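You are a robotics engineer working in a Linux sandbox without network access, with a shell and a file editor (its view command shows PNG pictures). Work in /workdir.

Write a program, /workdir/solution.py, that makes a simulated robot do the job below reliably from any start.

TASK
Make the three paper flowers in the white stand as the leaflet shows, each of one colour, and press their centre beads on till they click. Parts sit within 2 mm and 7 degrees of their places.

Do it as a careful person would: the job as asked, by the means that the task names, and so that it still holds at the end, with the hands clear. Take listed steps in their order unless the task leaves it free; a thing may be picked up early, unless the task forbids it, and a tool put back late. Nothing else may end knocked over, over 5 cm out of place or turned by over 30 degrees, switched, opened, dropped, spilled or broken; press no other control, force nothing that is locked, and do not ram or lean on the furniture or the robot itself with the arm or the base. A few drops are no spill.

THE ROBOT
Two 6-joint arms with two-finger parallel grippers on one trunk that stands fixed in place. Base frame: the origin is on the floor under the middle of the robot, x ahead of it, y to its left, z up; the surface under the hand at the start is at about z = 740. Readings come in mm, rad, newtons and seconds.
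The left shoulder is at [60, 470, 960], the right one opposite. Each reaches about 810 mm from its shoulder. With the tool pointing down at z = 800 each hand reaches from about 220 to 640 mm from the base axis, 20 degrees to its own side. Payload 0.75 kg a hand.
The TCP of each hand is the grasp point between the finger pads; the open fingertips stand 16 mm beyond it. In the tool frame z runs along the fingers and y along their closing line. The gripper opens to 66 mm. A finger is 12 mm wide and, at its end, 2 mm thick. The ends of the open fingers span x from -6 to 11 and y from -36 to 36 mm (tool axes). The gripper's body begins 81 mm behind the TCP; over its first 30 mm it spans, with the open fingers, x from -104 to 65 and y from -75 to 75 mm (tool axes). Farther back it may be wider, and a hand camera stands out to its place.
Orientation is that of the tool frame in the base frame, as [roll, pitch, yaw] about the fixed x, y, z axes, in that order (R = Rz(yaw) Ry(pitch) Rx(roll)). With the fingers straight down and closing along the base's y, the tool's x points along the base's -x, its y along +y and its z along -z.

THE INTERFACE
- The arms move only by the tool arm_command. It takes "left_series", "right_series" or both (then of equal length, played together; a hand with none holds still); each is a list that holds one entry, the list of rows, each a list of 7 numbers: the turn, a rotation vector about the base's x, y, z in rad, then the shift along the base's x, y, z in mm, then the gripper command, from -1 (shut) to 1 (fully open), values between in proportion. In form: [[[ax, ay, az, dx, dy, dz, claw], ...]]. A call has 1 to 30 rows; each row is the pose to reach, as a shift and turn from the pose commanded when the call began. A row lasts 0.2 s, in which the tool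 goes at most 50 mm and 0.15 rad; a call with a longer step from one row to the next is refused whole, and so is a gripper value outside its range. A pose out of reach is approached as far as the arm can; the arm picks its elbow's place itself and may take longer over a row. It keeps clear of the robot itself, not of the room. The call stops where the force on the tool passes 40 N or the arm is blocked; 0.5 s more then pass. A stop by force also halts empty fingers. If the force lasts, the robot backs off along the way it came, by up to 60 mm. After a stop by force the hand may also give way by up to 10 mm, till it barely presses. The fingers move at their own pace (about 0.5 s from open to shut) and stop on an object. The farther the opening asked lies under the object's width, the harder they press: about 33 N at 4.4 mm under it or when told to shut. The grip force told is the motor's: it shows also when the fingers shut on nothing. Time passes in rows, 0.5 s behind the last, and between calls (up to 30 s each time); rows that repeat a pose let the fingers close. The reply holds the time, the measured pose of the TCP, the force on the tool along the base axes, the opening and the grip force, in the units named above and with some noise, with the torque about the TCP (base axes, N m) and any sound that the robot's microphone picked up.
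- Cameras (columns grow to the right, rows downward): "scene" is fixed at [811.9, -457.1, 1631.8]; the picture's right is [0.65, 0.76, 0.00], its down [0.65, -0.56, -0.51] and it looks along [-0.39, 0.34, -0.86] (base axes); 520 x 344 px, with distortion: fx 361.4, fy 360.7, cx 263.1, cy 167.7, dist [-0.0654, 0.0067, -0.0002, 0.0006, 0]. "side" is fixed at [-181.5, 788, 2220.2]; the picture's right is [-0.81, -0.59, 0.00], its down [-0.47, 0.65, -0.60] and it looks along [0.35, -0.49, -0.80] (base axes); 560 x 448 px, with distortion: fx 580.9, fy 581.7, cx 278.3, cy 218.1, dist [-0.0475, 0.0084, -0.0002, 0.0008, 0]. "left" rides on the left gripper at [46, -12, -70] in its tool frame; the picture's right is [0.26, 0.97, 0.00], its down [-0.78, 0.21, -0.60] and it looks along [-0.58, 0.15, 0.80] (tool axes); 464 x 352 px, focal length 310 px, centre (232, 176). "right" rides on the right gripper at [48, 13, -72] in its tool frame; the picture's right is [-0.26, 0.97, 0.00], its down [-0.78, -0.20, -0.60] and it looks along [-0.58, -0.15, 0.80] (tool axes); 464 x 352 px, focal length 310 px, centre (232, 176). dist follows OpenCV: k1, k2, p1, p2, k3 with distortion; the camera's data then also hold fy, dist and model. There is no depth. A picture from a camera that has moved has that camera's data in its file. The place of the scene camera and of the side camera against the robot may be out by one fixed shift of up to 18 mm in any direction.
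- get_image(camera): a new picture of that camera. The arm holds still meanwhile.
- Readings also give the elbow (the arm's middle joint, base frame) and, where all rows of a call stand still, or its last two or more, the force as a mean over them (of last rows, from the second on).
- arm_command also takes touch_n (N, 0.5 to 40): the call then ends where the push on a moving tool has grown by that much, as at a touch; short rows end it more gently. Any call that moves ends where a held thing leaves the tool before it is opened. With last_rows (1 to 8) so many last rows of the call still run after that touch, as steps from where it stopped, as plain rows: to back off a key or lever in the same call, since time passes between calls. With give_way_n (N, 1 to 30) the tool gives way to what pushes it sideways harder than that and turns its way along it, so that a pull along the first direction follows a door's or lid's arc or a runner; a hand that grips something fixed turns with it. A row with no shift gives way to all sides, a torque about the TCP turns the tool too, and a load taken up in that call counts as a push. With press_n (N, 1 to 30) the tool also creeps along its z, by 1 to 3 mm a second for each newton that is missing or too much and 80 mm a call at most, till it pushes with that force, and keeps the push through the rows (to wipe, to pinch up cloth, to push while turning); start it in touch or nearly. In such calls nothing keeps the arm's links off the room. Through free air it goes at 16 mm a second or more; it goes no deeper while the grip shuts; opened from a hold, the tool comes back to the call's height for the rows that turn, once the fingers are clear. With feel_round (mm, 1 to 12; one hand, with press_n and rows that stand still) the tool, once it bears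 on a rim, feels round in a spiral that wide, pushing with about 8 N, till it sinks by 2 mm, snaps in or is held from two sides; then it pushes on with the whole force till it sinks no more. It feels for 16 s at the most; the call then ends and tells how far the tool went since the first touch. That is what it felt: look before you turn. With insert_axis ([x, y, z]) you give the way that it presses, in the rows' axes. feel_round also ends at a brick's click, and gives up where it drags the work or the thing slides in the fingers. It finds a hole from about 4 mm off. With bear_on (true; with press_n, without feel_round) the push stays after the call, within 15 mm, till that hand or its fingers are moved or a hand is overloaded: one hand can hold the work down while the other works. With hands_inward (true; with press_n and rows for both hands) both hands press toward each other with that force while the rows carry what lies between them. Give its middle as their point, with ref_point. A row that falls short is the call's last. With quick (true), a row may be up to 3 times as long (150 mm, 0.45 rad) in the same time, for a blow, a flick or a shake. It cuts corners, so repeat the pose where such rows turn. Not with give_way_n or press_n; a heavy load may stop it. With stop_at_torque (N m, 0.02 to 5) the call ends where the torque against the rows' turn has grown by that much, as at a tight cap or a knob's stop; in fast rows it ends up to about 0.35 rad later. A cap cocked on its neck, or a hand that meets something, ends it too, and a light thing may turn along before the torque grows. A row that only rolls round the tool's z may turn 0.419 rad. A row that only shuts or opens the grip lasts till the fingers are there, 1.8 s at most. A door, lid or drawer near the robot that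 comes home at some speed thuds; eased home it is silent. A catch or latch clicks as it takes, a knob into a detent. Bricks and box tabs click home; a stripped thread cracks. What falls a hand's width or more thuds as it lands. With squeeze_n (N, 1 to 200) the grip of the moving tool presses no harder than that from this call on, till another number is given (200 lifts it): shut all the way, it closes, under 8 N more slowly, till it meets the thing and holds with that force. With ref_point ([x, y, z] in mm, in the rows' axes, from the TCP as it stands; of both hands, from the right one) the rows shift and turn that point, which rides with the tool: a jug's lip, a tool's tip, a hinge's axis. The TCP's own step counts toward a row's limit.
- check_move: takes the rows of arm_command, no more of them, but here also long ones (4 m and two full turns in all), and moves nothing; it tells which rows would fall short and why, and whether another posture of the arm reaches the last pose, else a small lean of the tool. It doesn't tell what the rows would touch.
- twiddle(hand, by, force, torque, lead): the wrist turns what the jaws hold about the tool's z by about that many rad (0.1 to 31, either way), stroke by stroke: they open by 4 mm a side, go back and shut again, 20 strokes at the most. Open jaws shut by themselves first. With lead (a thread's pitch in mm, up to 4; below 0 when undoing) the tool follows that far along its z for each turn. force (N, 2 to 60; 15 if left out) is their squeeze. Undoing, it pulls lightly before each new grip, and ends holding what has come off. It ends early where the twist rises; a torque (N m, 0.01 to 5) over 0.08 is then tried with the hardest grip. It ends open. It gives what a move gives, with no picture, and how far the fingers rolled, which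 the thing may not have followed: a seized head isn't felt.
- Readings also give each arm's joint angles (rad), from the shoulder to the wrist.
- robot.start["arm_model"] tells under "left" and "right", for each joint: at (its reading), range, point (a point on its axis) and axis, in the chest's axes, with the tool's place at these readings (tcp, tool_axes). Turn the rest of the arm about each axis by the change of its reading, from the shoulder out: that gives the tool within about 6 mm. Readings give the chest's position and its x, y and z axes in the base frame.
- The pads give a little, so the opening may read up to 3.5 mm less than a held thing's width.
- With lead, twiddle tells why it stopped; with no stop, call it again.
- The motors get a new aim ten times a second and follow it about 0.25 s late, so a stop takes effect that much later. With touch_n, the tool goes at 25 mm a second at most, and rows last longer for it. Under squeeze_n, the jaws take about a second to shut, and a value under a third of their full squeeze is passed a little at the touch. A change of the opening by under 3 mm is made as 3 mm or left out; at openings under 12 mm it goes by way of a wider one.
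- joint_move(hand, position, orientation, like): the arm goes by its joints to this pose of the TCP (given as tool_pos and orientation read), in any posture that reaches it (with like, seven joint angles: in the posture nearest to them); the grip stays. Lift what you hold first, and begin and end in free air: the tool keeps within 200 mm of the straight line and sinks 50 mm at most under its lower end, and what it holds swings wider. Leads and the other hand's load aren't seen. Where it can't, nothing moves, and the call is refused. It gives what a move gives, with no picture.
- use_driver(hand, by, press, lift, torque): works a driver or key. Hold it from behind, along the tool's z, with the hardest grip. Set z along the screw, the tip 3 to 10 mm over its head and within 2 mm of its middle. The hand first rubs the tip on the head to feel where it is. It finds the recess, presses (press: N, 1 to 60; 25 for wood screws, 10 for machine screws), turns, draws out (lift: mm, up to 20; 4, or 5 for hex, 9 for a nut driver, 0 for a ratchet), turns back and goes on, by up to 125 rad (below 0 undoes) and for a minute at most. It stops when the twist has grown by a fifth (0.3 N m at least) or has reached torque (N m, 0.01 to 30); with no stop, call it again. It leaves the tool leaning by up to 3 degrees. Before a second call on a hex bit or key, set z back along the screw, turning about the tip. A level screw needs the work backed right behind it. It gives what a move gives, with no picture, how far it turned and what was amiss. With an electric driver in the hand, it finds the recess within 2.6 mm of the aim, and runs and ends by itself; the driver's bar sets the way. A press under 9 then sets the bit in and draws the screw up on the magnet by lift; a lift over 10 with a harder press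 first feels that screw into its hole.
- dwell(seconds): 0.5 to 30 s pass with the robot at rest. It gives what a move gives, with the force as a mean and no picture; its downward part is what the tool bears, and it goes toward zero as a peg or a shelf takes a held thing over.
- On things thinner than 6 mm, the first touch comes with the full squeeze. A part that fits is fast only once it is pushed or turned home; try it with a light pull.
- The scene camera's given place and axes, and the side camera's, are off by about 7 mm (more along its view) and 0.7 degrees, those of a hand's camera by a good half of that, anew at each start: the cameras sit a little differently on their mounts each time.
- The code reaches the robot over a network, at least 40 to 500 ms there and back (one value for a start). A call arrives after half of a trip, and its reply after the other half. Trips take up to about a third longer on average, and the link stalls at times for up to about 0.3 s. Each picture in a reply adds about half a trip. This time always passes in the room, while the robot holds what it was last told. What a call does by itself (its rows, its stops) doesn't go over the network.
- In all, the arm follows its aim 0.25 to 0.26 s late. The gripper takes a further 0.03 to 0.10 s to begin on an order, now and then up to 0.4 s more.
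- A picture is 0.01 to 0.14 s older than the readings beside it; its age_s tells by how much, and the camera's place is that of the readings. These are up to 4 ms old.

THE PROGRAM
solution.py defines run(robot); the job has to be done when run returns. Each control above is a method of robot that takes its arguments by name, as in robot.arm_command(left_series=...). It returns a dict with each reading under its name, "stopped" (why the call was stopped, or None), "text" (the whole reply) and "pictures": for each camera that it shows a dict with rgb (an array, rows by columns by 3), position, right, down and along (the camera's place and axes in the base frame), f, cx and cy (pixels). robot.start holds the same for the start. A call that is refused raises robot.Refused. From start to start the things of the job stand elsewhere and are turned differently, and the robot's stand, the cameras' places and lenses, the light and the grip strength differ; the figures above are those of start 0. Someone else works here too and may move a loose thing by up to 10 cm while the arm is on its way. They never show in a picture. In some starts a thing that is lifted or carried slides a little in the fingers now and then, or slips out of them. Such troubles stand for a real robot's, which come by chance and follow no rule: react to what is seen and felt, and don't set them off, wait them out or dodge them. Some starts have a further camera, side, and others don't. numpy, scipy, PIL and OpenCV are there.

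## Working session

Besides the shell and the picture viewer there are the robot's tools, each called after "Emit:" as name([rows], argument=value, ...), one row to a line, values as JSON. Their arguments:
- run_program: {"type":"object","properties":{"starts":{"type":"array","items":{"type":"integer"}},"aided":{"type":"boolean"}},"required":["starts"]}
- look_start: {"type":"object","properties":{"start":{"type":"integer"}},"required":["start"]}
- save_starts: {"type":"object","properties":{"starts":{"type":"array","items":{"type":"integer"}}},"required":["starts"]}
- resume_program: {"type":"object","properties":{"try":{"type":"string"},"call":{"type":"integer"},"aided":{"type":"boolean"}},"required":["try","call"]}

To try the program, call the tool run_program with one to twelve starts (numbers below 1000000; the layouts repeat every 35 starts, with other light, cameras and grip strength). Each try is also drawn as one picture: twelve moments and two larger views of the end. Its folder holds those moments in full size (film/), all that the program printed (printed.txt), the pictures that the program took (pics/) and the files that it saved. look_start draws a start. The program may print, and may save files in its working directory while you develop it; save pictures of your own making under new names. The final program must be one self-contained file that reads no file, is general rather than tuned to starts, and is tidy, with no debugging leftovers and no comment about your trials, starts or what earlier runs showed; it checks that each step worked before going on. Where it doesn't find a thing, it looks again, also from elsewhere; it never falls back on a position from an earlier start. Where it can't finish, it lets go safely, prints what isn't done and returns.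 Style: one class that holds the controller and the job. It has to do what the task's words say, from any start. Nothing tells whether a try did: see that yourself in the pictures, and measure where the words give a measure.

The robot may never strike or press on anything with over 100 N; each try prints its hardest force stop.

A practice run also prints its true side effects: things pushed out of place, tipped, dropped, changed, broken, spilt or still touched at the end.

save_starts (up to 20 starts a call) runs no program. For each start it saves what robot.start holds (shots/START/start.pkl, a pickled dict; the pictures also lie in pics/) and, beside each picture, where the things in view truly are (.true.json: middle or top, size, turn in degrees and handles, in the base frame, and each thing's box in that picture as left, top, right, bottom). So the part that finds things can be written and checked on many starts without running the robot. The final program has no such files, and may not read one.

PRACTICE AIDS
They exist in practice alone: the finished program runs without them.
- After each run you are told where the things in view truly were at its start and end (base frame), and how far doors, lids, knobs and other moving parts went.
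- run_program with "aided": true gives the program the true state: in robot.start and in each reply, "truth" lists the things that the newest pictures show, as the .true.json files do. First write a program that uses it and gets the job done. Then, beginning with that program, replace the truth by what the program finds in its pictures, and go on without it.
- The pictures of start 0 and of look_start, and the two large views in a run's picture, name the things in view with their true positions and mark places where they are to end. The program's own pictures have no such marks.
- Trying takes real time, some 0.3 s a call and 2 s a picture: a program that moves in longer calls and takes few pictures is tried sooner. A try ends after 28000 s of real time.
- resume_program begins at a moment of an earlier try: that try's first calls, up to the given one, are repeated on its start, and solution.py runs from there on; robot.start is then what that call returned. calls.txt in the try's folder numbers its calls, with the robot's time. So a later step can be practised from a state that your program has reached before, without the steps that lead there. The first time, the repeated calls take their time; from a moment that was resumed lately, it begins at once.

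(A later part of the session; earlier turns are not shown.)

Emit:
run_program(starts=[64,65,66,67,68,69,71,72,73,74,83,94], aided=true)

```text
start 64: the program ran to its end; ended at 1697 s after 787 calls; force stops 0; side effects: none; picture: runs/033_start64/film.png
truly, at the start (base frame, mm): white flower stand middle [462.0, -20.0, 763.0], turned -98.0 degrees; moss card middle [382.0, -300.0, 757.0], turned -90.0 degrees; flower stem middle [585.0, -385.0, 811.0], turned -90.0 degrees; leaf collar middle [669.0, -310.0, 744.0], turned 173.0 degrees; large petal cup middle [350.0, 70.0, 746.0], turned -172.0 degrees; middle petal cup middle [402.0, 332.0, 754.0], turned -73.0 degrees; small petal cup middle [564.0, 84.0, 746.0], turned 129.0 degrees; flower stem middle [515.0, -385.0, 811.0], turned -90.0 degrees; leaf collar middle [515.0, -300.0, 752.0], turned -90.0 degrees; large petal cup middle [578.0, 332.0, 754.0], turned -79.0 degrees; middle petal cup middle [442.0, 134.0, 754.0], turned -170.0 degrees; small petal cup middle [402.0, 250.0, 754.0], turned -45.0 degrees; flower stem middle [445.0, -385.0, 811.0], turned -90.0 degrees; leaf collar middle [445.0, -300.0, 752.0], turned -90.0 degrees; large petal cup middle [342.0, 147.0, 751.0], turned -4.0 degrees; middle petal cup middle [578.0, 250.0, 754.0], turned -51.0 degrees
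truly, at the end (base frame, mm): white flower stand middle [462.0, -20.0, 763.0], turned -98.0 degrees; moss card middle [463.0, -20.0, 787.0], turned 82.0 degrees; flower stem middle [462.0, -20.0, 829.0], turned 174.0 degrees; leaf collar middle [462.0, -20.0, 870.0], turned -127.0 degrees; large petal cup middle [472.0, 49.0, 861.0], turned 141.0 degrees; middle petal cup middle [472.0, 50.0, 864.0], turned -9.0 degrees; small petal cup middle [471.0, 50.0, 867.0], turned 140.0 degrees; flower stem middle [452.0, -89.0, 811.0], turned -38.0 degrees; leaf collar middle [452.0, -90.0, 852.0], turned -129.0 degrees; large petal cup middle [463.0, -20.0, 879.0], turned -158.0 degrees; middle petal cup middle [462.0, -20.0, 882.0], turned -128.0 degrees; small petal cup middle [463.0, -21.0, 885.0], turned 21.0 degrees; flower stem middle [472.0, 50.0, 811.0], turned 6.0 degrees; leaf collar middle [472.0, 50.0, 852.0], turned -9.0 degrees; large petal cup middle [452.0, -89.0, 861.0], turned 141.0 degrees; middle petal cup middle [452.0, -89.0, 864.0], turned -10.0 degrees
Trouble: the collar sits badly in the fingers.
Trouble: the right arm stopped (stopped in row 8 (right hand): the held thing left the tool; the commanded pos
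The three flowers are made.
calls 787 pics 175 clock 1697.1 real s 3197 cpu 114 MB 386

start 65: the program ran to its end; ended at 1368 s after 818 calls; force stops 0; side effects: none; picture: runs/033_start65/film.png
truly, at the start (base frame, mm): white flower stand middle [436.0, 5.0, 763.0], turned -152.0 degrees; moss card middle [332.0, -300.0, 757.0], turned -90.0 degrees; flower stem middle [535.0, -385.0, 811.0], turned -90.0 degrees; leaf collar middle [757.0, -295.0, 744.0], turned 35.0 degrees; large petal cup middle [440.0, 250.0, 754.0], turned -90.0 degrees; middle petal cup middle [377.0, 320.0, 754.0], turned -53.0 degrees; small petal cup middle [669.0, 250.0, 746.0], turned 17.0 degrees; flower stem middle [465.0, -385.0, 811.0], turned -90.0 degrees; leaf collar middle [339.0, -124.0, 744.0], turned 176.0 degrees; large petal cup middle [734.0, 323.0, 746.0], turned 19.0 degrees; middle petal cup middle [406.0, 141.0, 754.0], turned 84.0 degrees; small petal cup middle [352.0, 250.0, 754.0], turned -45.0 degrees; flower stem middle [395.0, -385.0, 811.0], turned -90.0 degrees; leaf collar middle [395.0, -300.0, 752.0], turned -90.0 degrees; large petal cup middle [304.0, 137.0, 754.0], turned -28.0 degrees; middle petal cup middle [528.0, 250.0, 754.0], turned -51.0 degrees
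truly, at the end (base frame, mm): white flower stand middle [436.0, 5.0, 763.0], turned -152.0 degrees; moss card middle [436.0, 5.0, 785.0], turned 27.0 degrees; flower stem middle [436.0, 4.0, 829.0], turned 102.0 degrees; leaf collar middle [435.0, 4.0, 870.0], turned 117.0 degrees; large petal cup middle [498.0, 37.0, 861.0], turned -155.0 degrees; middle petal cup middle [497.0, 37.0, 864.0], turned 56.0 degrees; small petal cup middle [497.0, 37.0, 867.0], turned -34.0 degrees; flower stem middle [374.0, -28.0, 811.0], turned -33.0 degrees; leaf collar middle [375.0, -28.0, 852.0], turned 118.0 degrees; large petal cup middle [436.0, 4.0, 879.0], turned -33.0 degrees; middle petal cup middle [436.0, 4.0, 882.0], turned 117.0 degrees; small petal cup middle [435.0, 4.0, 885.0], turned 146.0 degrees; flower stem middle [498.0, 37.0, 811.0], turned 12.0 degrees; leaf collar middle [497.0, 37.0, 852.0], turned 116.0 degrees; large petal cup middle [374.0, -28.0, 861.0], turned -93.0 degrees; middle petal cup middle [374.0, -27.0, 864.0], turned -123.0 degrees
Trouble: the right arm stopped (stopped in row 16 (right hand): the held thing left the tool; the commanded po
A bead has left the hand.
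The three flowers are made.
calls 818 pics 176 clock 1367.7 real s 2802 cpu 105 MB 369

start 66: the program ran to its end; ended at 1811 s after 872 calls; force stops 0; side effects: none; picture: runs/033_start66/film.png
truly, at the start (base frame, mm): white flower stand middle [411.0, -2.0, 763.0], turned -160.0 degrees; moss card middle [382.0, -300.0, 757.0], turned -90.0 degrees; flower stem middle [585.0, -385.0, 811.0], turned -90.0 degrees; leaf collar middle [617.0, -286.0, 752.0], turned -37.0 degrees; large petal cup middle [490.0, 250.0, 754.0], turned -90.0 degrees; middle petal cup middle [420.0, 331.0, 755.0], turned 46.0 degrees; small petal cup middle [578.0, 112.0, 747.0], turned 58.0 degrees; flower stem middle [515.0, -385.0, 811.0], turned -90.0 degrees; leaf collar middle [489.0, -250.0, 752.0], turned 0.0 degrees; large petal cup middle [578.0, 332.0, 754.0], turned -79.0 degrees; middle petal cup middle [342.0, 267.0, 750.0], turned -100.0 degrees; small petal cup middle [402.0, 250.0, 754.0], turned -45.0 degrees; flower stem middle [445.0, -385.0, 811.0], turned -90.0 degrees; leaf collar middle [588.0, -109.0, 744.0], turned 49.0 degrees; large petal cup middle [380.0, 137.0, 754.0], turned 111.0 degrees; middle petal cup middle [578.0, 250.0, 754.0], turned -51.0 degrees
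truly, at the end (base frame, mm): white flower stand middle [411.0, -2.0, 763.0], turned -160.0 degrees; moss card middle [412.0, -2.0, 785.0], turned 20.0 degrees; flower stem middle [411.0, -2.0, 829.0], turned -68.0 degrees; leaf collar middle [345.0, -26.0, 852.0], turned -11.0 degrees; large petal cup middle [477.0, 21.0, 861.0], turned -160.0 degrees; middle petal cup middle [477.0, 21.0, 864.0], turned 110.0 degrees; small petal cup middle [476.0, 21.0, 867.0], turned 20.0 degrees; flower stem middle [345.0, -26.0, 811.0], turned -43.0 degrees; leaf collar middle [476.0, 22.0, 852.0], turned 110.0 degrees; large petal cup middle [411.0, -3.0, 879.0], turned -160.0 degrees; middle petal cup middle [410.0, -2.0, 882.0], turned -10.0 degrees; small petal cup middle [410.0, -2.0, 885.0], turned 80.0 degrees; flower stem middle [476.0, 22.0, 811.0], turned -9.0 degrees; leaf collar middle [410.0, -3.0, 870.0], turned 50.0 degrees; large petal cup middle [345.0, -26.0, 861.0], turned 139.0 degrees; middle petal cup middle [345.0, -26.0, 864.0], turned -71.0 degrees
Trouble: the fingers don't get round the small cup.
Trouble: the bead doesn't find the pin.
Trouble: the bead missed the pin.
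The three flowers are made.
calls 872 pics 190 clock 1811.0 real s 3608 cpu 130 MB 405

start 67: the program ran to its end; ended at 1729 s after 1023 calls; force stops 0; side effects: none; picture: runs/033_start67/film.png
truly, at the start (base frame, mm): white flower stand middle [475.0, -38.0, 763.0], turned 7.0 degrees; moss card middle [332.0, -350.0, 757.0], turned -90.0 degrees; flower stem middle [535.0, -435.0, 811.0], turned -90.0 degrees; leaf collar middle [583.0, -380.0, 751.0], turned -90.0 degrees; large petal cup middle [440.0, 238.0, 754.0], turned 69.0 degrees; middle petal cup middle [366.0, 307.0, 754.0], turned -180.0 degrees; small petal cup middle [705.0, 203.0, 746.0], turned 8.0 degrees; flower stem middle [465.0, -435.0, 811.0], turned -90.0 degrees; leaf collar middle [476.0, -278.0, 752.0], turned 156.0 degrees; large petal cup middle [567.0, 289.0, 754.0], turned 169.0 degrees; middle petal cup middle [301.0, 131.0, 754.0], turned -73.0 degrees; small petal cup middle [352.0, 200.0, 754.0], turned -45.0 degrees; flower stem middle [395.0, -435.0, 811.0], turned -90.0 degrees; leaf collar middle [331.0, -167.0, 744.0], turned -178.0 degrees; large petal cup middle [303.0, 18.0, 746.0], turned -64.0 degrees; middle petal cup middle [528.0, 200.0, 754.0], turned -51.0 degrees
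truly, at the end (base frame, mm): white flower stand middle [472.0, -42.0, 763.0], turned 7.0 degrees; moss card middle [473.0, -41.0, 785.0], turned 7.0 degrees; flower stem middle [472.0, -42.0, 829.0], turned -67.0 degrees; leaf collar middle [472.0, -42.0, 870.0], turned -83.0 degrees; large petal cup middle [542.0, -33.0, 861.0], turned -54.0 degrees; middle petal cup middle [541.0, -33.0, 864.0], turned 36.0 degrees; small petal cup middle [541.0, -33.0, 867.0], turned 7.0 degrees; flower stem middle [402.0, -51.0, 811.0], turned -37.0 degrees; leaf collar middle [402.0, -50.0, 852.0], turned 39.0 degrees; large petal cup middle [472.0, -42.0, 879.0], turned 128.0 degrees; middle petal cup middle [472.0, -42.0, 882.0], turned 97.0 degrees; small petal cup middle [472.0, -42.0, 885.0], turned -172.0 degrees; flower stem middle [541.0, -33.0, 811.0], turned 52.0 degrees; leaf collar middle [542.0, -33.0, 852.0], turned 38.0 degrees; large petal cup middle [402.0, -50.0, 861.0], turned -52.0 degrees; middle petal cup middle [402.0, -51.0, 864.0], turned 158.0 degrees
Trouble: the fingers missed the middle cup.
Trouble: the bead missed the pin.
Trouble: the right arm stopped (stopped in row 5 (right hand): the held thing left the tool; the commanded pos
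The three flowers are made.
calls 1023 pics 245 clock 1728.9 real s 3395 cpu 138 MB 372

start 68: the program ran to its end; ended at 632 s after 245 calls; force stops 0; side effects: none; picture: runs/033_start68/film.png
truly, at the start (base frame, mm): white flower stand middle [470.0, 105.0, 763.0], turned -39.0 degrees; moss card middle [332.0, -200.0, 757.0], turned -90.0 degrees; flower stem middle [535.0, -285.0, 811.0], turned -90.0 degrees; leaf collar middle [516.0, -31.0, 744.0], turned 88.0 degrees; large petal cup middle [440.0, 350.0, 754.0], turned -90.0 degrees; middle petal cup middle [339.0, 460.0, 754.0], turned -116.0 degrees; small petal cup middle [677.0, 346.0, 746.0], turned -84.0 degrees; flower stem middle [465.0, -285.0, 811.0], turned -90.0 degrees; leaf collar middle [465.0, -200.0, 752.0], turned -90.0 degrees; large petal cup middle [528.0, 432.0, 754.0], turned -79.0 degrees; middle petal cup middle [425.0, 276.0, 755.0], turned 18.0 degrees; small petal cup middle [352.0, 350.0, 754.0], turned -45.0 degrees; flower stem middle [395.0, -285.0, 811.0], turned -90.0 degrees; leaf collar middle [406.0, -119.0, 752.0], turned 60.0 degrees; large petal cup middle [303.0, 202.0, 747.0], turned -24.0 degrees; middle petal cup middle [528.0, 350.0, 754.0], turned -51.0 degrees
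truly, at the end (base frame, mm): white flower stand middle [470.0, 105.0, 763.0], turned -39.0 degrees; moss card middle [433.0, 137.0, 788.0], turned -119.0 degrees; flower stem middle [535.0, -285.0, 811.0], turned -90.0 degrees; leaf collar middle [516.0, -31.0, 744.0], turned 88.0 degrees; large petal cup middle [440.0, 350.0, 754.0], turned -90.0 degrees; middle petal cup middle [339.0, 460.0, 754.0], turned -116.0 degrees; small petal cup middle [677.0, 346.0, 746.0], turned -84.0 degrees; flower stem middle [465.0, -285.0, 811.0], turned -90.0 degrees; leaf collar middle [465.0, -200.0, 752.0], turned -90.0 degrees; large petal cup middle [528.0, 432.0, 754.0], turned -79.0 degrees; middle petal cup middle [425.0, 276.0, 755.0], turned 18.0 degrees; small petal cup middle [352.0, 350.0, 754.0], turned -45.0 degrees; flower stem middle [395.0, -285.0, 811.0], turned -90.0 degrees; leaf collar middle [406.0, -119.0, 752.0], turned 60.0 degrees; large petal cup middle [303.0, 202.0, 747.0], turned -24.0 degrees; middle petal cup middle [528.0, 350.0, 754.0], turned -51.0 degrees
Trouble: the card isn't where it was.
Trouble: the card isn't where it was.
Trouble: the card isn't where it was.
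calls 245 pics 73 clock 632.1 real s 1196 cpu 127 MB 367
Not done: the card.

start 69: the program ran to its end; ended at 2006 s after 953 calls; force stops 0; side effects: none; picture: runs/033_start69/film.png
truly, at the start (base frame, mm): white flower stand middle [479.0, 101.0, 763.0], turned 10.0 degrees; moss card middle [332.0, -200.0, 757.0], turned -90.0 degrees; flower stem middle [535.0, -285.0, 811.0], turned -90.0 degrees; leaf collar middle [694.0, -229.0, 744.0], turned -71.0 degrees; large petal cup middle [300.0, 154.0, 746.0], turned -140.0 degrees; middle petal cup middle [357.0, 467.0, 754.0], turned 173.0 degrees; small petal cup middle [608.0, 197.0, 746.0], turned 178.0 degrees; flower stem middle [465.0, -285.0, 811.0], turned -90.0 degrees; leaf collar middle [482.0, -190.0, 752.0], turned -132.0 degrees; large petal cup middle [496.0, 231.0, 754.0], turned -142.0 degrees; middle petal cup middle [460.0, 318.0, 754.0], turned 177.0 degrees; small petal cup middle [352.0, 350.0, 754.0], turned -45.0 degrees; flower stem middle [395.0, -285.0, 811.0], turned -90.0 degrees; leaf collar middle [395.0, -200.0, 752.0], turned -90.0 degrees; large petal cup middle [321.0, 258.0, 754.0], turned 84.0 degrees; middle petal cup middle [528.0, 350.0, 754.0], turned -51.0 degrees
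truly, at the end (base frame, mm): white flower stand middle [479.0, 101.0, 763.0], turned 10.0 degrees; moss card middle [479.0, 101.0, 785.0], turned 10.0 degrees; flower stem middle [479.0, 100.0, 829.0], turned 54.0 degrees; leaf collar middle [410.0, 90.0, 852.0], turned -80.0 degrees; large petal cup middle [549.0, 112.0, 861.0], turned 129.0 degrees; middle petal cup middle [548.0, 113.0, 864.0], turned -81.0 degrees; small petal cup middle [548.0, 113.0, 867.0], turned -170.0 degrees; flower stem middle [410.0, 89.0, 811.0], turned -5.0 degrees; leaf collar middle [480.0, 100.0, 870.0], turned -20.0 degrees; large petal cup middle [480.0, 100.0, 879.0], turned -110.0 degrees; middle petal cup middle [480.0, 100.0, 882.0], turned -81.0 degrees; small petal cup middle [480.0, 100.0, 885.0], turned 69.0 degrees; flower stem middle [549.0, 112.0, 811.0], turned 24.0 degrees; leaf collar middle [548.0, 112.0, 852.0], turned 99.0 degrees; large petal cup middle [411.0, 89.0, 861.0], turned 130.0 degrees; middle petal cup middle [410.0, 89.0, 864.0], turned -21.0 degrees
Trouble: the collar isn't where it was.
Trouble: the fingers don't get round the collar.
Trouble: the fingers don't get round the middle cup.
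The three flowers are made.
calls 953 pics 203 clock 2005.6 real s 3765 cpu 137 MB 379

start 71: the program ran to its end; ended at 1729 s after 979 calls; force stops 18, the hardest at 46 N; side effects: none; picture: runs/033_start71/film.png
truly, at the start (base frame, mm): white flower stand middle [431.0, 81.0, 763.0], turned -89.0 degrees; moss card middle [332.0, -200.0, 757.0], turned -90.0 degrees; flower stem middle [535.0, -285.0, 811.0], turned -90.0 degrees; leaf collar middle [533.0, -50.0, 744.0], turned -22.0 degrees; large petal cup middle [440.0, 350.0, 754.0], turned -90.0 degrees; middle petal cup middle [351.0, 467.0, 754.0], turned -50.0 degrees; small petal cup middle [729.0, 389.0, 746.0], turned -27.0 degrees; flower stem middle [465.0, -285.0, 811.0], turned -90.0 degrees; leaf collar middle [475.0, -137.0, 752.0], turned -176.0 degrees; large petal cup middle [528.0, 432.0, 754.0], turned -79.0 degrees; middle petal cup middle [475.0, 263.0, 754.0], turned 31.0 degrees; small petal cup middle [352.0, 350.0, 754.0], turned -45.0 degrees; flower stem middle [395.0, -285.0, 811.0], turned -90.0 degrees; leaf collar middle [294.0, -11.0, 744.0], turned 136.0 degrees; large petal cup middle [311.0, 220.0, 753.0], turned 37.0 degrees; middle petal cup middle [528.0, 350.0, 754.0], turned -51.0 degrees
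truly, at the end (base frame, mm): white flower stand middle [431.0, 81.0, 763.0], turned -89.0 degrees; moss card middle [430.0, 80.0, 785.0], turned 91.0 degrees; flower stem middle [431.0, 81.0, 829.0], turned -24.0 degrees; leaf collar middle [431.0, 81.0, 870.0], turned -59.0 degrees; large petal cup middle [431.0, 151.0, 861.0], turned -28.0 degrees; middle petal cup middle [431.0, 151.0, 864.0], turned -178.0 degrees; small petal cup middle [431.0, 150.0, 867.0], turned -28.0 degrees; flower stem middle [432.0, 11.0, 811.0], turned -15.0 degrees; leaf collar middle [431.0, 11.0, 852.0], turned -119.0 degrees; large petal cup middle [431.0, 81.0, 879.0], turned -90.0 degrees; middle petal cup middle [431.0, 81.0, 882.0], turned -119.0 degrees; small petal cup middle [431.0, 81.0, 885.0], turned 30.0 degrees; flower stem middle [431.0, 151.0, 811.0], turned 18.0 degrees; leaf collar middle [432.0, 151.0, 852.0], turned -178.0 degrees; large petal cup middle [431.0, 11.0, 861.0], turned 91.0 degrees; middle petal cup middle [432.0, 11.0, 864.0], turned 121.0 degrees
Trouble: the right arm stopped (stopped in row 4 (right hand): the force on the tool passed its limit at 43 N 
Trouble: the right arm stopped (stopped in row 4 (right hand): the force on the tool passed its limit at 40 N 
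Trouble: the right arm stopped (stopped in row 4 (right hand): the force on the tool passed its limit at 40 N 
calls 979 pics 232 clock 1729.0 real s 3183 cpu 146 MB 402
Not done: the bead of the purple flower.

start 72: the program ran to its end; ended at 1586 s after 905 calls; force stops 0; side effects: none; picture: runs/033_start72/film.png
truly, at the start (base frame, mm): white flower stand middle [378.0, -76.0, 763.0], turned 171.0 degrees; moss card middle [332.0, -350.0, 757.0], turned -90.0 degrees; flower stem middle [535.0, -435.0, 811.0], turned -90.0 degrees; leaf collar middle [664.0, -347.0, 744.0], turned -15.0 degrees; large petal cup middle [480.0, 98.0, 754.0], turned -105.0 degrees; middle petal cup middle [305.0, 300.0, 754.0], turned -21.0 degrees; small petal cup middle [574.0, 51.0, 746.0], turned 31.0 degrees; flower stem middle [465.0, -435.0, 811.0], turned -90.0 degrees; leaf collar middle [546.0, -165.0, 744.0], turned -177.0 degrees; large petal cup middle [528.0, 282.0, 754.0], turned -79.0 degrees; middle petal cup middle [338.0, 130.0, 755.0], turned 53.0 degrees; small petal cup middle [352.0, 200.0, 754.0], turned -45.0 degrees; flower stem middle [395.0, -435.0, 811.0], turned -90.0 degrees; leaf collar middle [395.0, -350.0, 752.0], turned -90.0 degrees; large petal cup middle [320.0, 33.0, 746.0], turned 115.0 degrees; middle petal cup middle [528.0, 200.0, 754.0], turned -51.0 degrees
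truly, at the end (base frame, mm): white flower stand middle [379.0, -76.0, 763.0], turned 171.0 degrees; moss card middle [379.0, -77.0, 785.0], turned -9.0 degrees; flower stem middle [448.0, -87.0, 811.0], turned -84.0 degrees; leaf collar middle [378.0, -76.0, 870.0], turned 19.0 degrees; large petal cup middle [310.0, -64.0, 861.0], turned -129.0 degrees; middle petal cup middle [309.0, -64.0, 864.0], turned -160.0 degrees; small petal cup middle [309.0, -65.0, 867.0], turned 50.0 degrees; flower stem middle [378.0, -76.0, 829.0], turned -83.0 degrees; leaf collar middle [447.0, -87.0, 852.0], turned -160.0 degrees; large petal cup middle [378.0, -76.0, 879.0], turned 170.0 degrees; middle petal cup middle [378.0, -76.0, 882.0], turned -158.0 degrees; small petal cup middle [379.0, -76.0, 885.0], turned 52.0 degrees; flower stem middle [310.0, -64.0, 811.0], turned 76.0 degrees; leaf collar middle [310.0, -65.0, 852.0], turned -100.0 degrees; large petal cup middle [447.0, -87.0, 861.0], turned -130.0 degrees; middle petal cup middle [447.0, -86.0, 864.0], turned -159.0 degrees
Trouble: the collar missed the pin.
Trouble: the small cup sits badly in the fingers.
Trouble: the right arm stopped (stopped in row 4 (right hand): the held thing left the tool; the commanded pos
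The three flowers are made.
calls 905 pics 200 clock 1586.2 real s 3248 cpu 125 MB 400

start 73: the program ran to its end; ended at 1813 s after 981 calls; force stops 0; side effects: none; picture: runs/033_start73/film.png
truly, at the start (base frame, mm): white flower stand middle [483.0, 3.0, 763.0], turned 164.0 degrees; moss card middle [352.0, -304.0, 757.0], turned -90.0 degrees; flower stem middle [554.0, -389.0, 811.0], turned -90.0 degrees; leaf collar middle [588.0, -332.0, 752.0], turned 25.0 degrees; large petal cup middle [490.0, 250.0, 754.0], turned -90.0 degrees; middle petal cup middle [402.0, 332.0, 754.0], turned -73.0 degrees; small petal cup middle [706.0, 290.0, 746.0], turned 87.0 degrees; flower stem middle [484.0, -389.0, 811.0], turned -90.0 degrees; leaf collar middle [369.0, -133.0, 744.0], turned -156.0 degrees; large petal cup middle [629.0, 334.0, 754.0], turned 78.0 degrees; middle petal cup middle [490.0, 168.0, 754.0], turned -62.0 degrees; small petal cup middle [402.0, 250.0, 754.0], turned -45.0 degrees; flower stem middle [414.0, -389.0, 811.0], turned -90.0 degrees; leaf collar middle [477.0, -285.0, 752.0], turned -17.0 degrees; large petal cup middle [402.0, 168.0, 754.0], turned -68.0 degrees; middle petal cup middle [578.0, 250.0, 754.0], turned -51.0 degrees
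truly, at the end (base frame, mm): white flower stand middle [483.0, 3.0, 763.0], turned 164.0 degrees; moss card middle [482.0, 3.0, 785.0], turned -16.0 degrees; flower stem middle [483.0, 3.0, 829.0], turned -89.0 degrees; leaf collar middle [483.0, 4.0, 870.0], turned -166.0 degrees; large petal cup middle [417.0, 22.0, 861.0], turned -136.0 degrees; middle petal cup middle [417.0, 22.0, 864.0], turned 134.0 degrees; small petal cup middle [417.0, 22.0, 867.0], turned 104.0 degrees; flower stem middle [550.0, -16.0, 811.0], turned 75.0 degrees; leaf collar middle [416.0, 23.0, 852.0], turned 133.0 degrees; large petal cup middle [483.0, 3.0, 879.0], turned 44.0 degrees; middle petal cup middle [655.0, -51.0, 746.0], turned -46.0 degrees; small petal cup middle [624.0, -30.0, 746.0], turned -17.0 degrees; flower stem middle [416.0, 22.0, 811.0], turned 0.0 degrees; leaf collar middle [550.0, -17.0, 852.0], turned -166.0 degrees; large petal cup middle [550.0, -17.0, 861.0], turned 44.0 degrees; middle petal cup middle [550.0, -17.0, 864.0], turned 11.0 degrees
Trouble: there is no way to push the middle cup free.
Trouble: no grasp is found for a yellow middle cup.
Trouble: there is no way to push the middle cup free.
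calls 981 pics 232 clock 1812.9 real s 3535 cpu 183 MB 378
Not done: the middle cup of the yellow flower.

start 74: the program ran to its end; ended at 536 s after 214 calls; force stops 0; side effects: none; picture: runs/033_start74/film.png
truly, at the start (base frame, mm): white flower stand middle [470.0, 41.0, 763.0], turned 156.0 degrees; moss card middle [382.0, -250.0, 757.0], turned -90.0 degrees; flower stem middle [585.0, -335.0, 811.0], turned -90.0 degrees; leaf collar middle [607.0, -127.0, 752.0], turned -15.0 degrees; large petal cup middle [490.0, 300.0, 754.0], turned -90.0 degrees; middle petal cup middle [353.0, 384.0, 754.0], turned -121.0 degrees; small petal cup middle [636.0, 158.0, 746.0], turned 110.0 degrees; flower stem middle [515.0, -335.0, 811.0], turned -90.0 degrees; leaf collar middle [515.0, -250.0, 752.0], turned -90.0 degrees; large petal cup middle [737.0, 345.0, 746.0], turned 153.0 degrees; middle petal cup middle [490.0, 218.0, 754.0], turned -62.0 degrees; small petal cup middle [402.0, 300.0, 754.0], turned -45.0 degrees; flower stem middle [445.0, -335.0, 811.0], turned -90.0 degrees; leaf collar middle [445.0, -250.0, 752.0], turned -90.0 degrees; large petal cup middle [389.0, 235.0, 755.0], turned 4.0 degrees; middle petal cup middle [578.0, 300.0, 754.0], turned -51.0 degrees
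truly, at the end (base frame, mm): white flower stand middle [470.0, 41.0, 763.0], turned 156.0 degrees; moss card middle [412.0, 50.0, 788.0], turned 76.0 degrees; flower stem middle [585.0, -335.0, 811.0], turned -90.0 degrees; leaf collar middle [607.0, -127.0, 752.0], turned -15.0 degrees; large petal cup middle [490.0, 300.0, 754.0], turned -90.0 degrees; middle petal cup middle [353.0, 384.0, 754.0], turned -121.0 degrees; small petal cup middle [636.0, 158.0, 746.0], turned 110.0 degrees; flower stem middle [515.0, -335.0, 811.0], turned -90.0 degrees; leaf collar middle [515.0, -250.0, 752.0], turned -90.0 degrees; large petal cup middle [737.0, 345.0, 746.0], turned 153.0 degrees; middle petal cup middle [490.0, 218.0, 754.0], turned -62.0 degrees; small petal cup middle [402.0, 300.0, 754.0], turned -45.0 degrees; flower stem middle [445.0, -335.0, 811.0], turned -90.0 degrees; leaf collar middle [445.0, -250.0, 752.0], turned -90.0 degrees; large petal cup middle [389.0, 235.0, 755.0], turned 4.0 degrees; middle petal cup middle [578.0, 300.0, 754.0], turned -51.0 degrees
Trouble: the card isn't where it was.
Trouble: the card isn't where it was.
Trouble: the card isn't where it was.
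calls 214 pics 64 clock 536.3 real s 932 cpu 133 MB 365
Not done: the card.

start 83: the program ran to its end; ended at 2030 s after 990 calls; force stops 0; side effects: none; picture: runs/033_start83/film.png
truly, at the start (base frame, mm): white flower stand middle [480.0, -75.0, 763.0], turned -90.0 degrees; moss card middle [371.0, -353.0, 757.0], turned -90.0 degrees; flower stem middle [574.0, -437.0, 811.0], turned -90.0 degrees; leaf collar middle [571.0, -322.0, 752.0], turned 96.0 degrees; large petal cup middle [488.0, 244.0, 754.0], turned -19.0 degrees; middle petal cup middle [402.0, 282.0, 754.0], turned -73.0 degrees; small petal cup middle [669.0, 231.0, 746.0], turned 179.0 degrees; flower stem middle [504.0, -437.0, 811.0], turned -90.0 degrees; leaf collar middle [463.0, -295.0, 752.0], turned -23.0 degrees; large petal cup middle [619.0, 109.0, 754.0], turned 67.0 degrees; middle petal cup middle [584.0, 9.0, 746.0], turned 145.0 degrees; small petal cup middle [402.0, 200.0, 754.0], turned -45.0 degrees; flower stem middle [434.0, -438.0, 811.0], turned -90.0 degrees; leaf collar middle [617.0, -157.0, 744.0], turned 91.0 degrees; large petal cup middle [430.0, 84.0, 754.0], turned -169.0 degrees; middle petal cup middle [578.0, 200.0, 754.0], turned -51.0 degrees
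truly, at the end (base frame, mm): white flower stand middle [478.0, -75.0, 763.0], turned -90.0 degrees; moss card middle [479.0, -74.0, 785.0], turned 90.0 degrees; flower stem middle [479.0, -75.0, 829.0], turned 175.0 degrees; leaf collar middle [479.0, -145.0, 852.0], turned -120.0 degrees; large petal cup middle [478.0, -6.0, 861.0], turned -88.0 degrees; middle petal cup middle [478.0, -5.0, 864.0], turned 61.0 degrees; small petal cup middle [478.0, -5.0, 867.0], turned 151.0 degrees; flower stem middle [479.0, -145.0, 811.0], turned -32.0 degrees; leaf collar middle [477.0, -5.0, 852.0], turned -60.0 degrees; large petal cup middle [479.0, -75.0, 879.0], turned 30.0 degrees; middle petal cup middle [479.0, -74.0, 882.0], turned 120.0 degrees; small petal cup middle [479.0, -75.0, 885.0], turned 31.0 degrees; flower stem middle [478.0, -5.0, 811.0], turned 1.0 degrees; leaf collar middle [479.0, -75.0, 870.0], turned 120.0 degrees; large petal cup middle [479.0, -144.0, 861.0], turned -90.0 degrees; middle petal cup middle [480.0, -144.0, 864.0], turned -120.0 degrees
Trouble: the fingers don't get round the large cup.
Trouble: the bead missed the pin.
Trouble: the fingers don't get round the bead.
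The three flowers are made.
calls 990 pics 204 clock 2029.4 real s 3757 cpu 223 MB 394

start 94: the program ran to its end; ended at 1665 s after 894 calls; force stops 0; side effects: none; picture: runs/033_start94/film.png
truly, at the start (base frame, mm): white flower stand middle [497.0, 7.0, 763.0], turned -155.0 degrees; moss card middle [332.0, -300.0, 757.0], turned -90.0 degrees; flower stem middle [535.0, -385.0, 811.0], turned -90.0 degrees; leaf collar middle [535.0, -300.0, 752.0], turned -90.0 degrees; large petal cup middle [305.0, 51.0, 746.0], turned -8.0 degrees; middle petal cup middle [376.0, 354.0, 754.0], turned -154.0 degrees; small petal cup middle [697.0, 256.0, 746.0], turned 75.0 degrees; flower stem middle [465.0, -385.0, 811.0], turned -90.0 degrees; leaf collar middle [465.0, -300.0, 752.0], turned -90.0 degrees; large petal cup middle [534.0, 334.0, 754.0], turned -80.0 degrees; middle petal cup middle [483.0, 134.0, 754.0], turned -97.0 degrees; small petal cup middle [357.0, 256.0, 754.0], turned -46.0 degrees; flower stem middle [395.0, -385.0, 811.0], turned -90.0 degrees; leaf collar middle [395.0, -300.0, 752.0], turned -90.0 degrees; large petal cup middle [322.0, 153.0, 754.0], turned 81.0 degrees; middle petal cup middle [533.0, 253.0, 754.0], turned -52.0 degrees
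truly, at the end (base frame, mm): white flower stand middle [497.0, 7.0, 763.0], turned -155.0 degrees; moss card middle [498.0, 6.0, 785.0], turned 25.0 degrees; flower stem middle [497.0, 7.0, 829.0], turned -93.0 degrees; leaf collar middle [496.0, 6.0, 870.0], turned 176.0 degrees; large petal cup middle [561.0, 37.0, 861.0], turned 86.0 degrees; middle petal cup middle [560.0, 37.0, 864.0], turned -63.0 degrees; small petal cup middle [561.0, 37.0, 867.0], turned 109.0 degrees; flower stem middle [434.0, -23.0, 811.0], turned -36.0 degrees; leaf collar middle [435.0, -23.0, 852.0], turned 175.0 degrees; large petal cup middle [497.0, 6.0, 879.0], turned -153.0 degrees; middle petal cup middle [496.0, 7.0, 882.0], turned -63.0 degrees; small petal cup middle [496.0, 7.0, 885.0], turned -151.0 degrees; flower stem middle [560.0, 36.0, 811.0], turned 70.0 degrees; leaf collar middle [560.0, 37.0, 852.0], turned -3.0 degrees; large petal cup middle [434.0, -23.0, 861.0], turned -156.0 degrees; middle petal cup middle [434.0, -23.0, 864.0], turned -126.0 degrees
Trouble: neither hand gets to the spot.
Trouble: neither hand gets to the spot.
Trouble: neither hand gets to the spot.
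calls 894 pics 199 clock 1665.2 real s 3178 cpu 112 MB 401
Not done: the small cup of the pink flower.
```

```bash
cd /workdir; ls; ls runs | tail -15; wc -l src/*.py; cat dev/seg.sh; cat dev/mk.sh
```

```text
__pycache__
dev
marks.seq
pics
runs
shots
shots.seq
solution.py
src
src_old1
src_old2
src_old3
src_old4
src_old5
src_old6
src_old7
src_old8
src_old9
start0
states
view
fake27
fake28
fake29
fake3
fake30
fake31
fake32
fake33
fake34
fake4
fake5
fake6
fake7
fake8
fake9
   212 src/a_geometry.py
   319 src/b_shapes.py
   222 src/c1_vision.py
   553 src/c2_find.py
    52 src/d_head.py
   148 src/e_calib.py
   229 src/f_move.py
   283 src/g_stock.py
   195 src/h_plan.py
   418 src/i_skills.py
   387 src/j_job.py
     4 src/z_run.py
  3022 total
#!/bin/bash
# seg.sh run from to : the trace between two calls
awk -v a=$2 -v b=$3 '/^== call/{on=($3>=a && $3<=b)} on' /workdir/runs/$1/trace.txt | grep -v "^travel" | cut -c1-${W:-170}
#!/bin/bash
cd /workdir; cat src/[a-y]*.py dev/rec.py "$@" > solution.py; python3 -m py_compile solution.py
```

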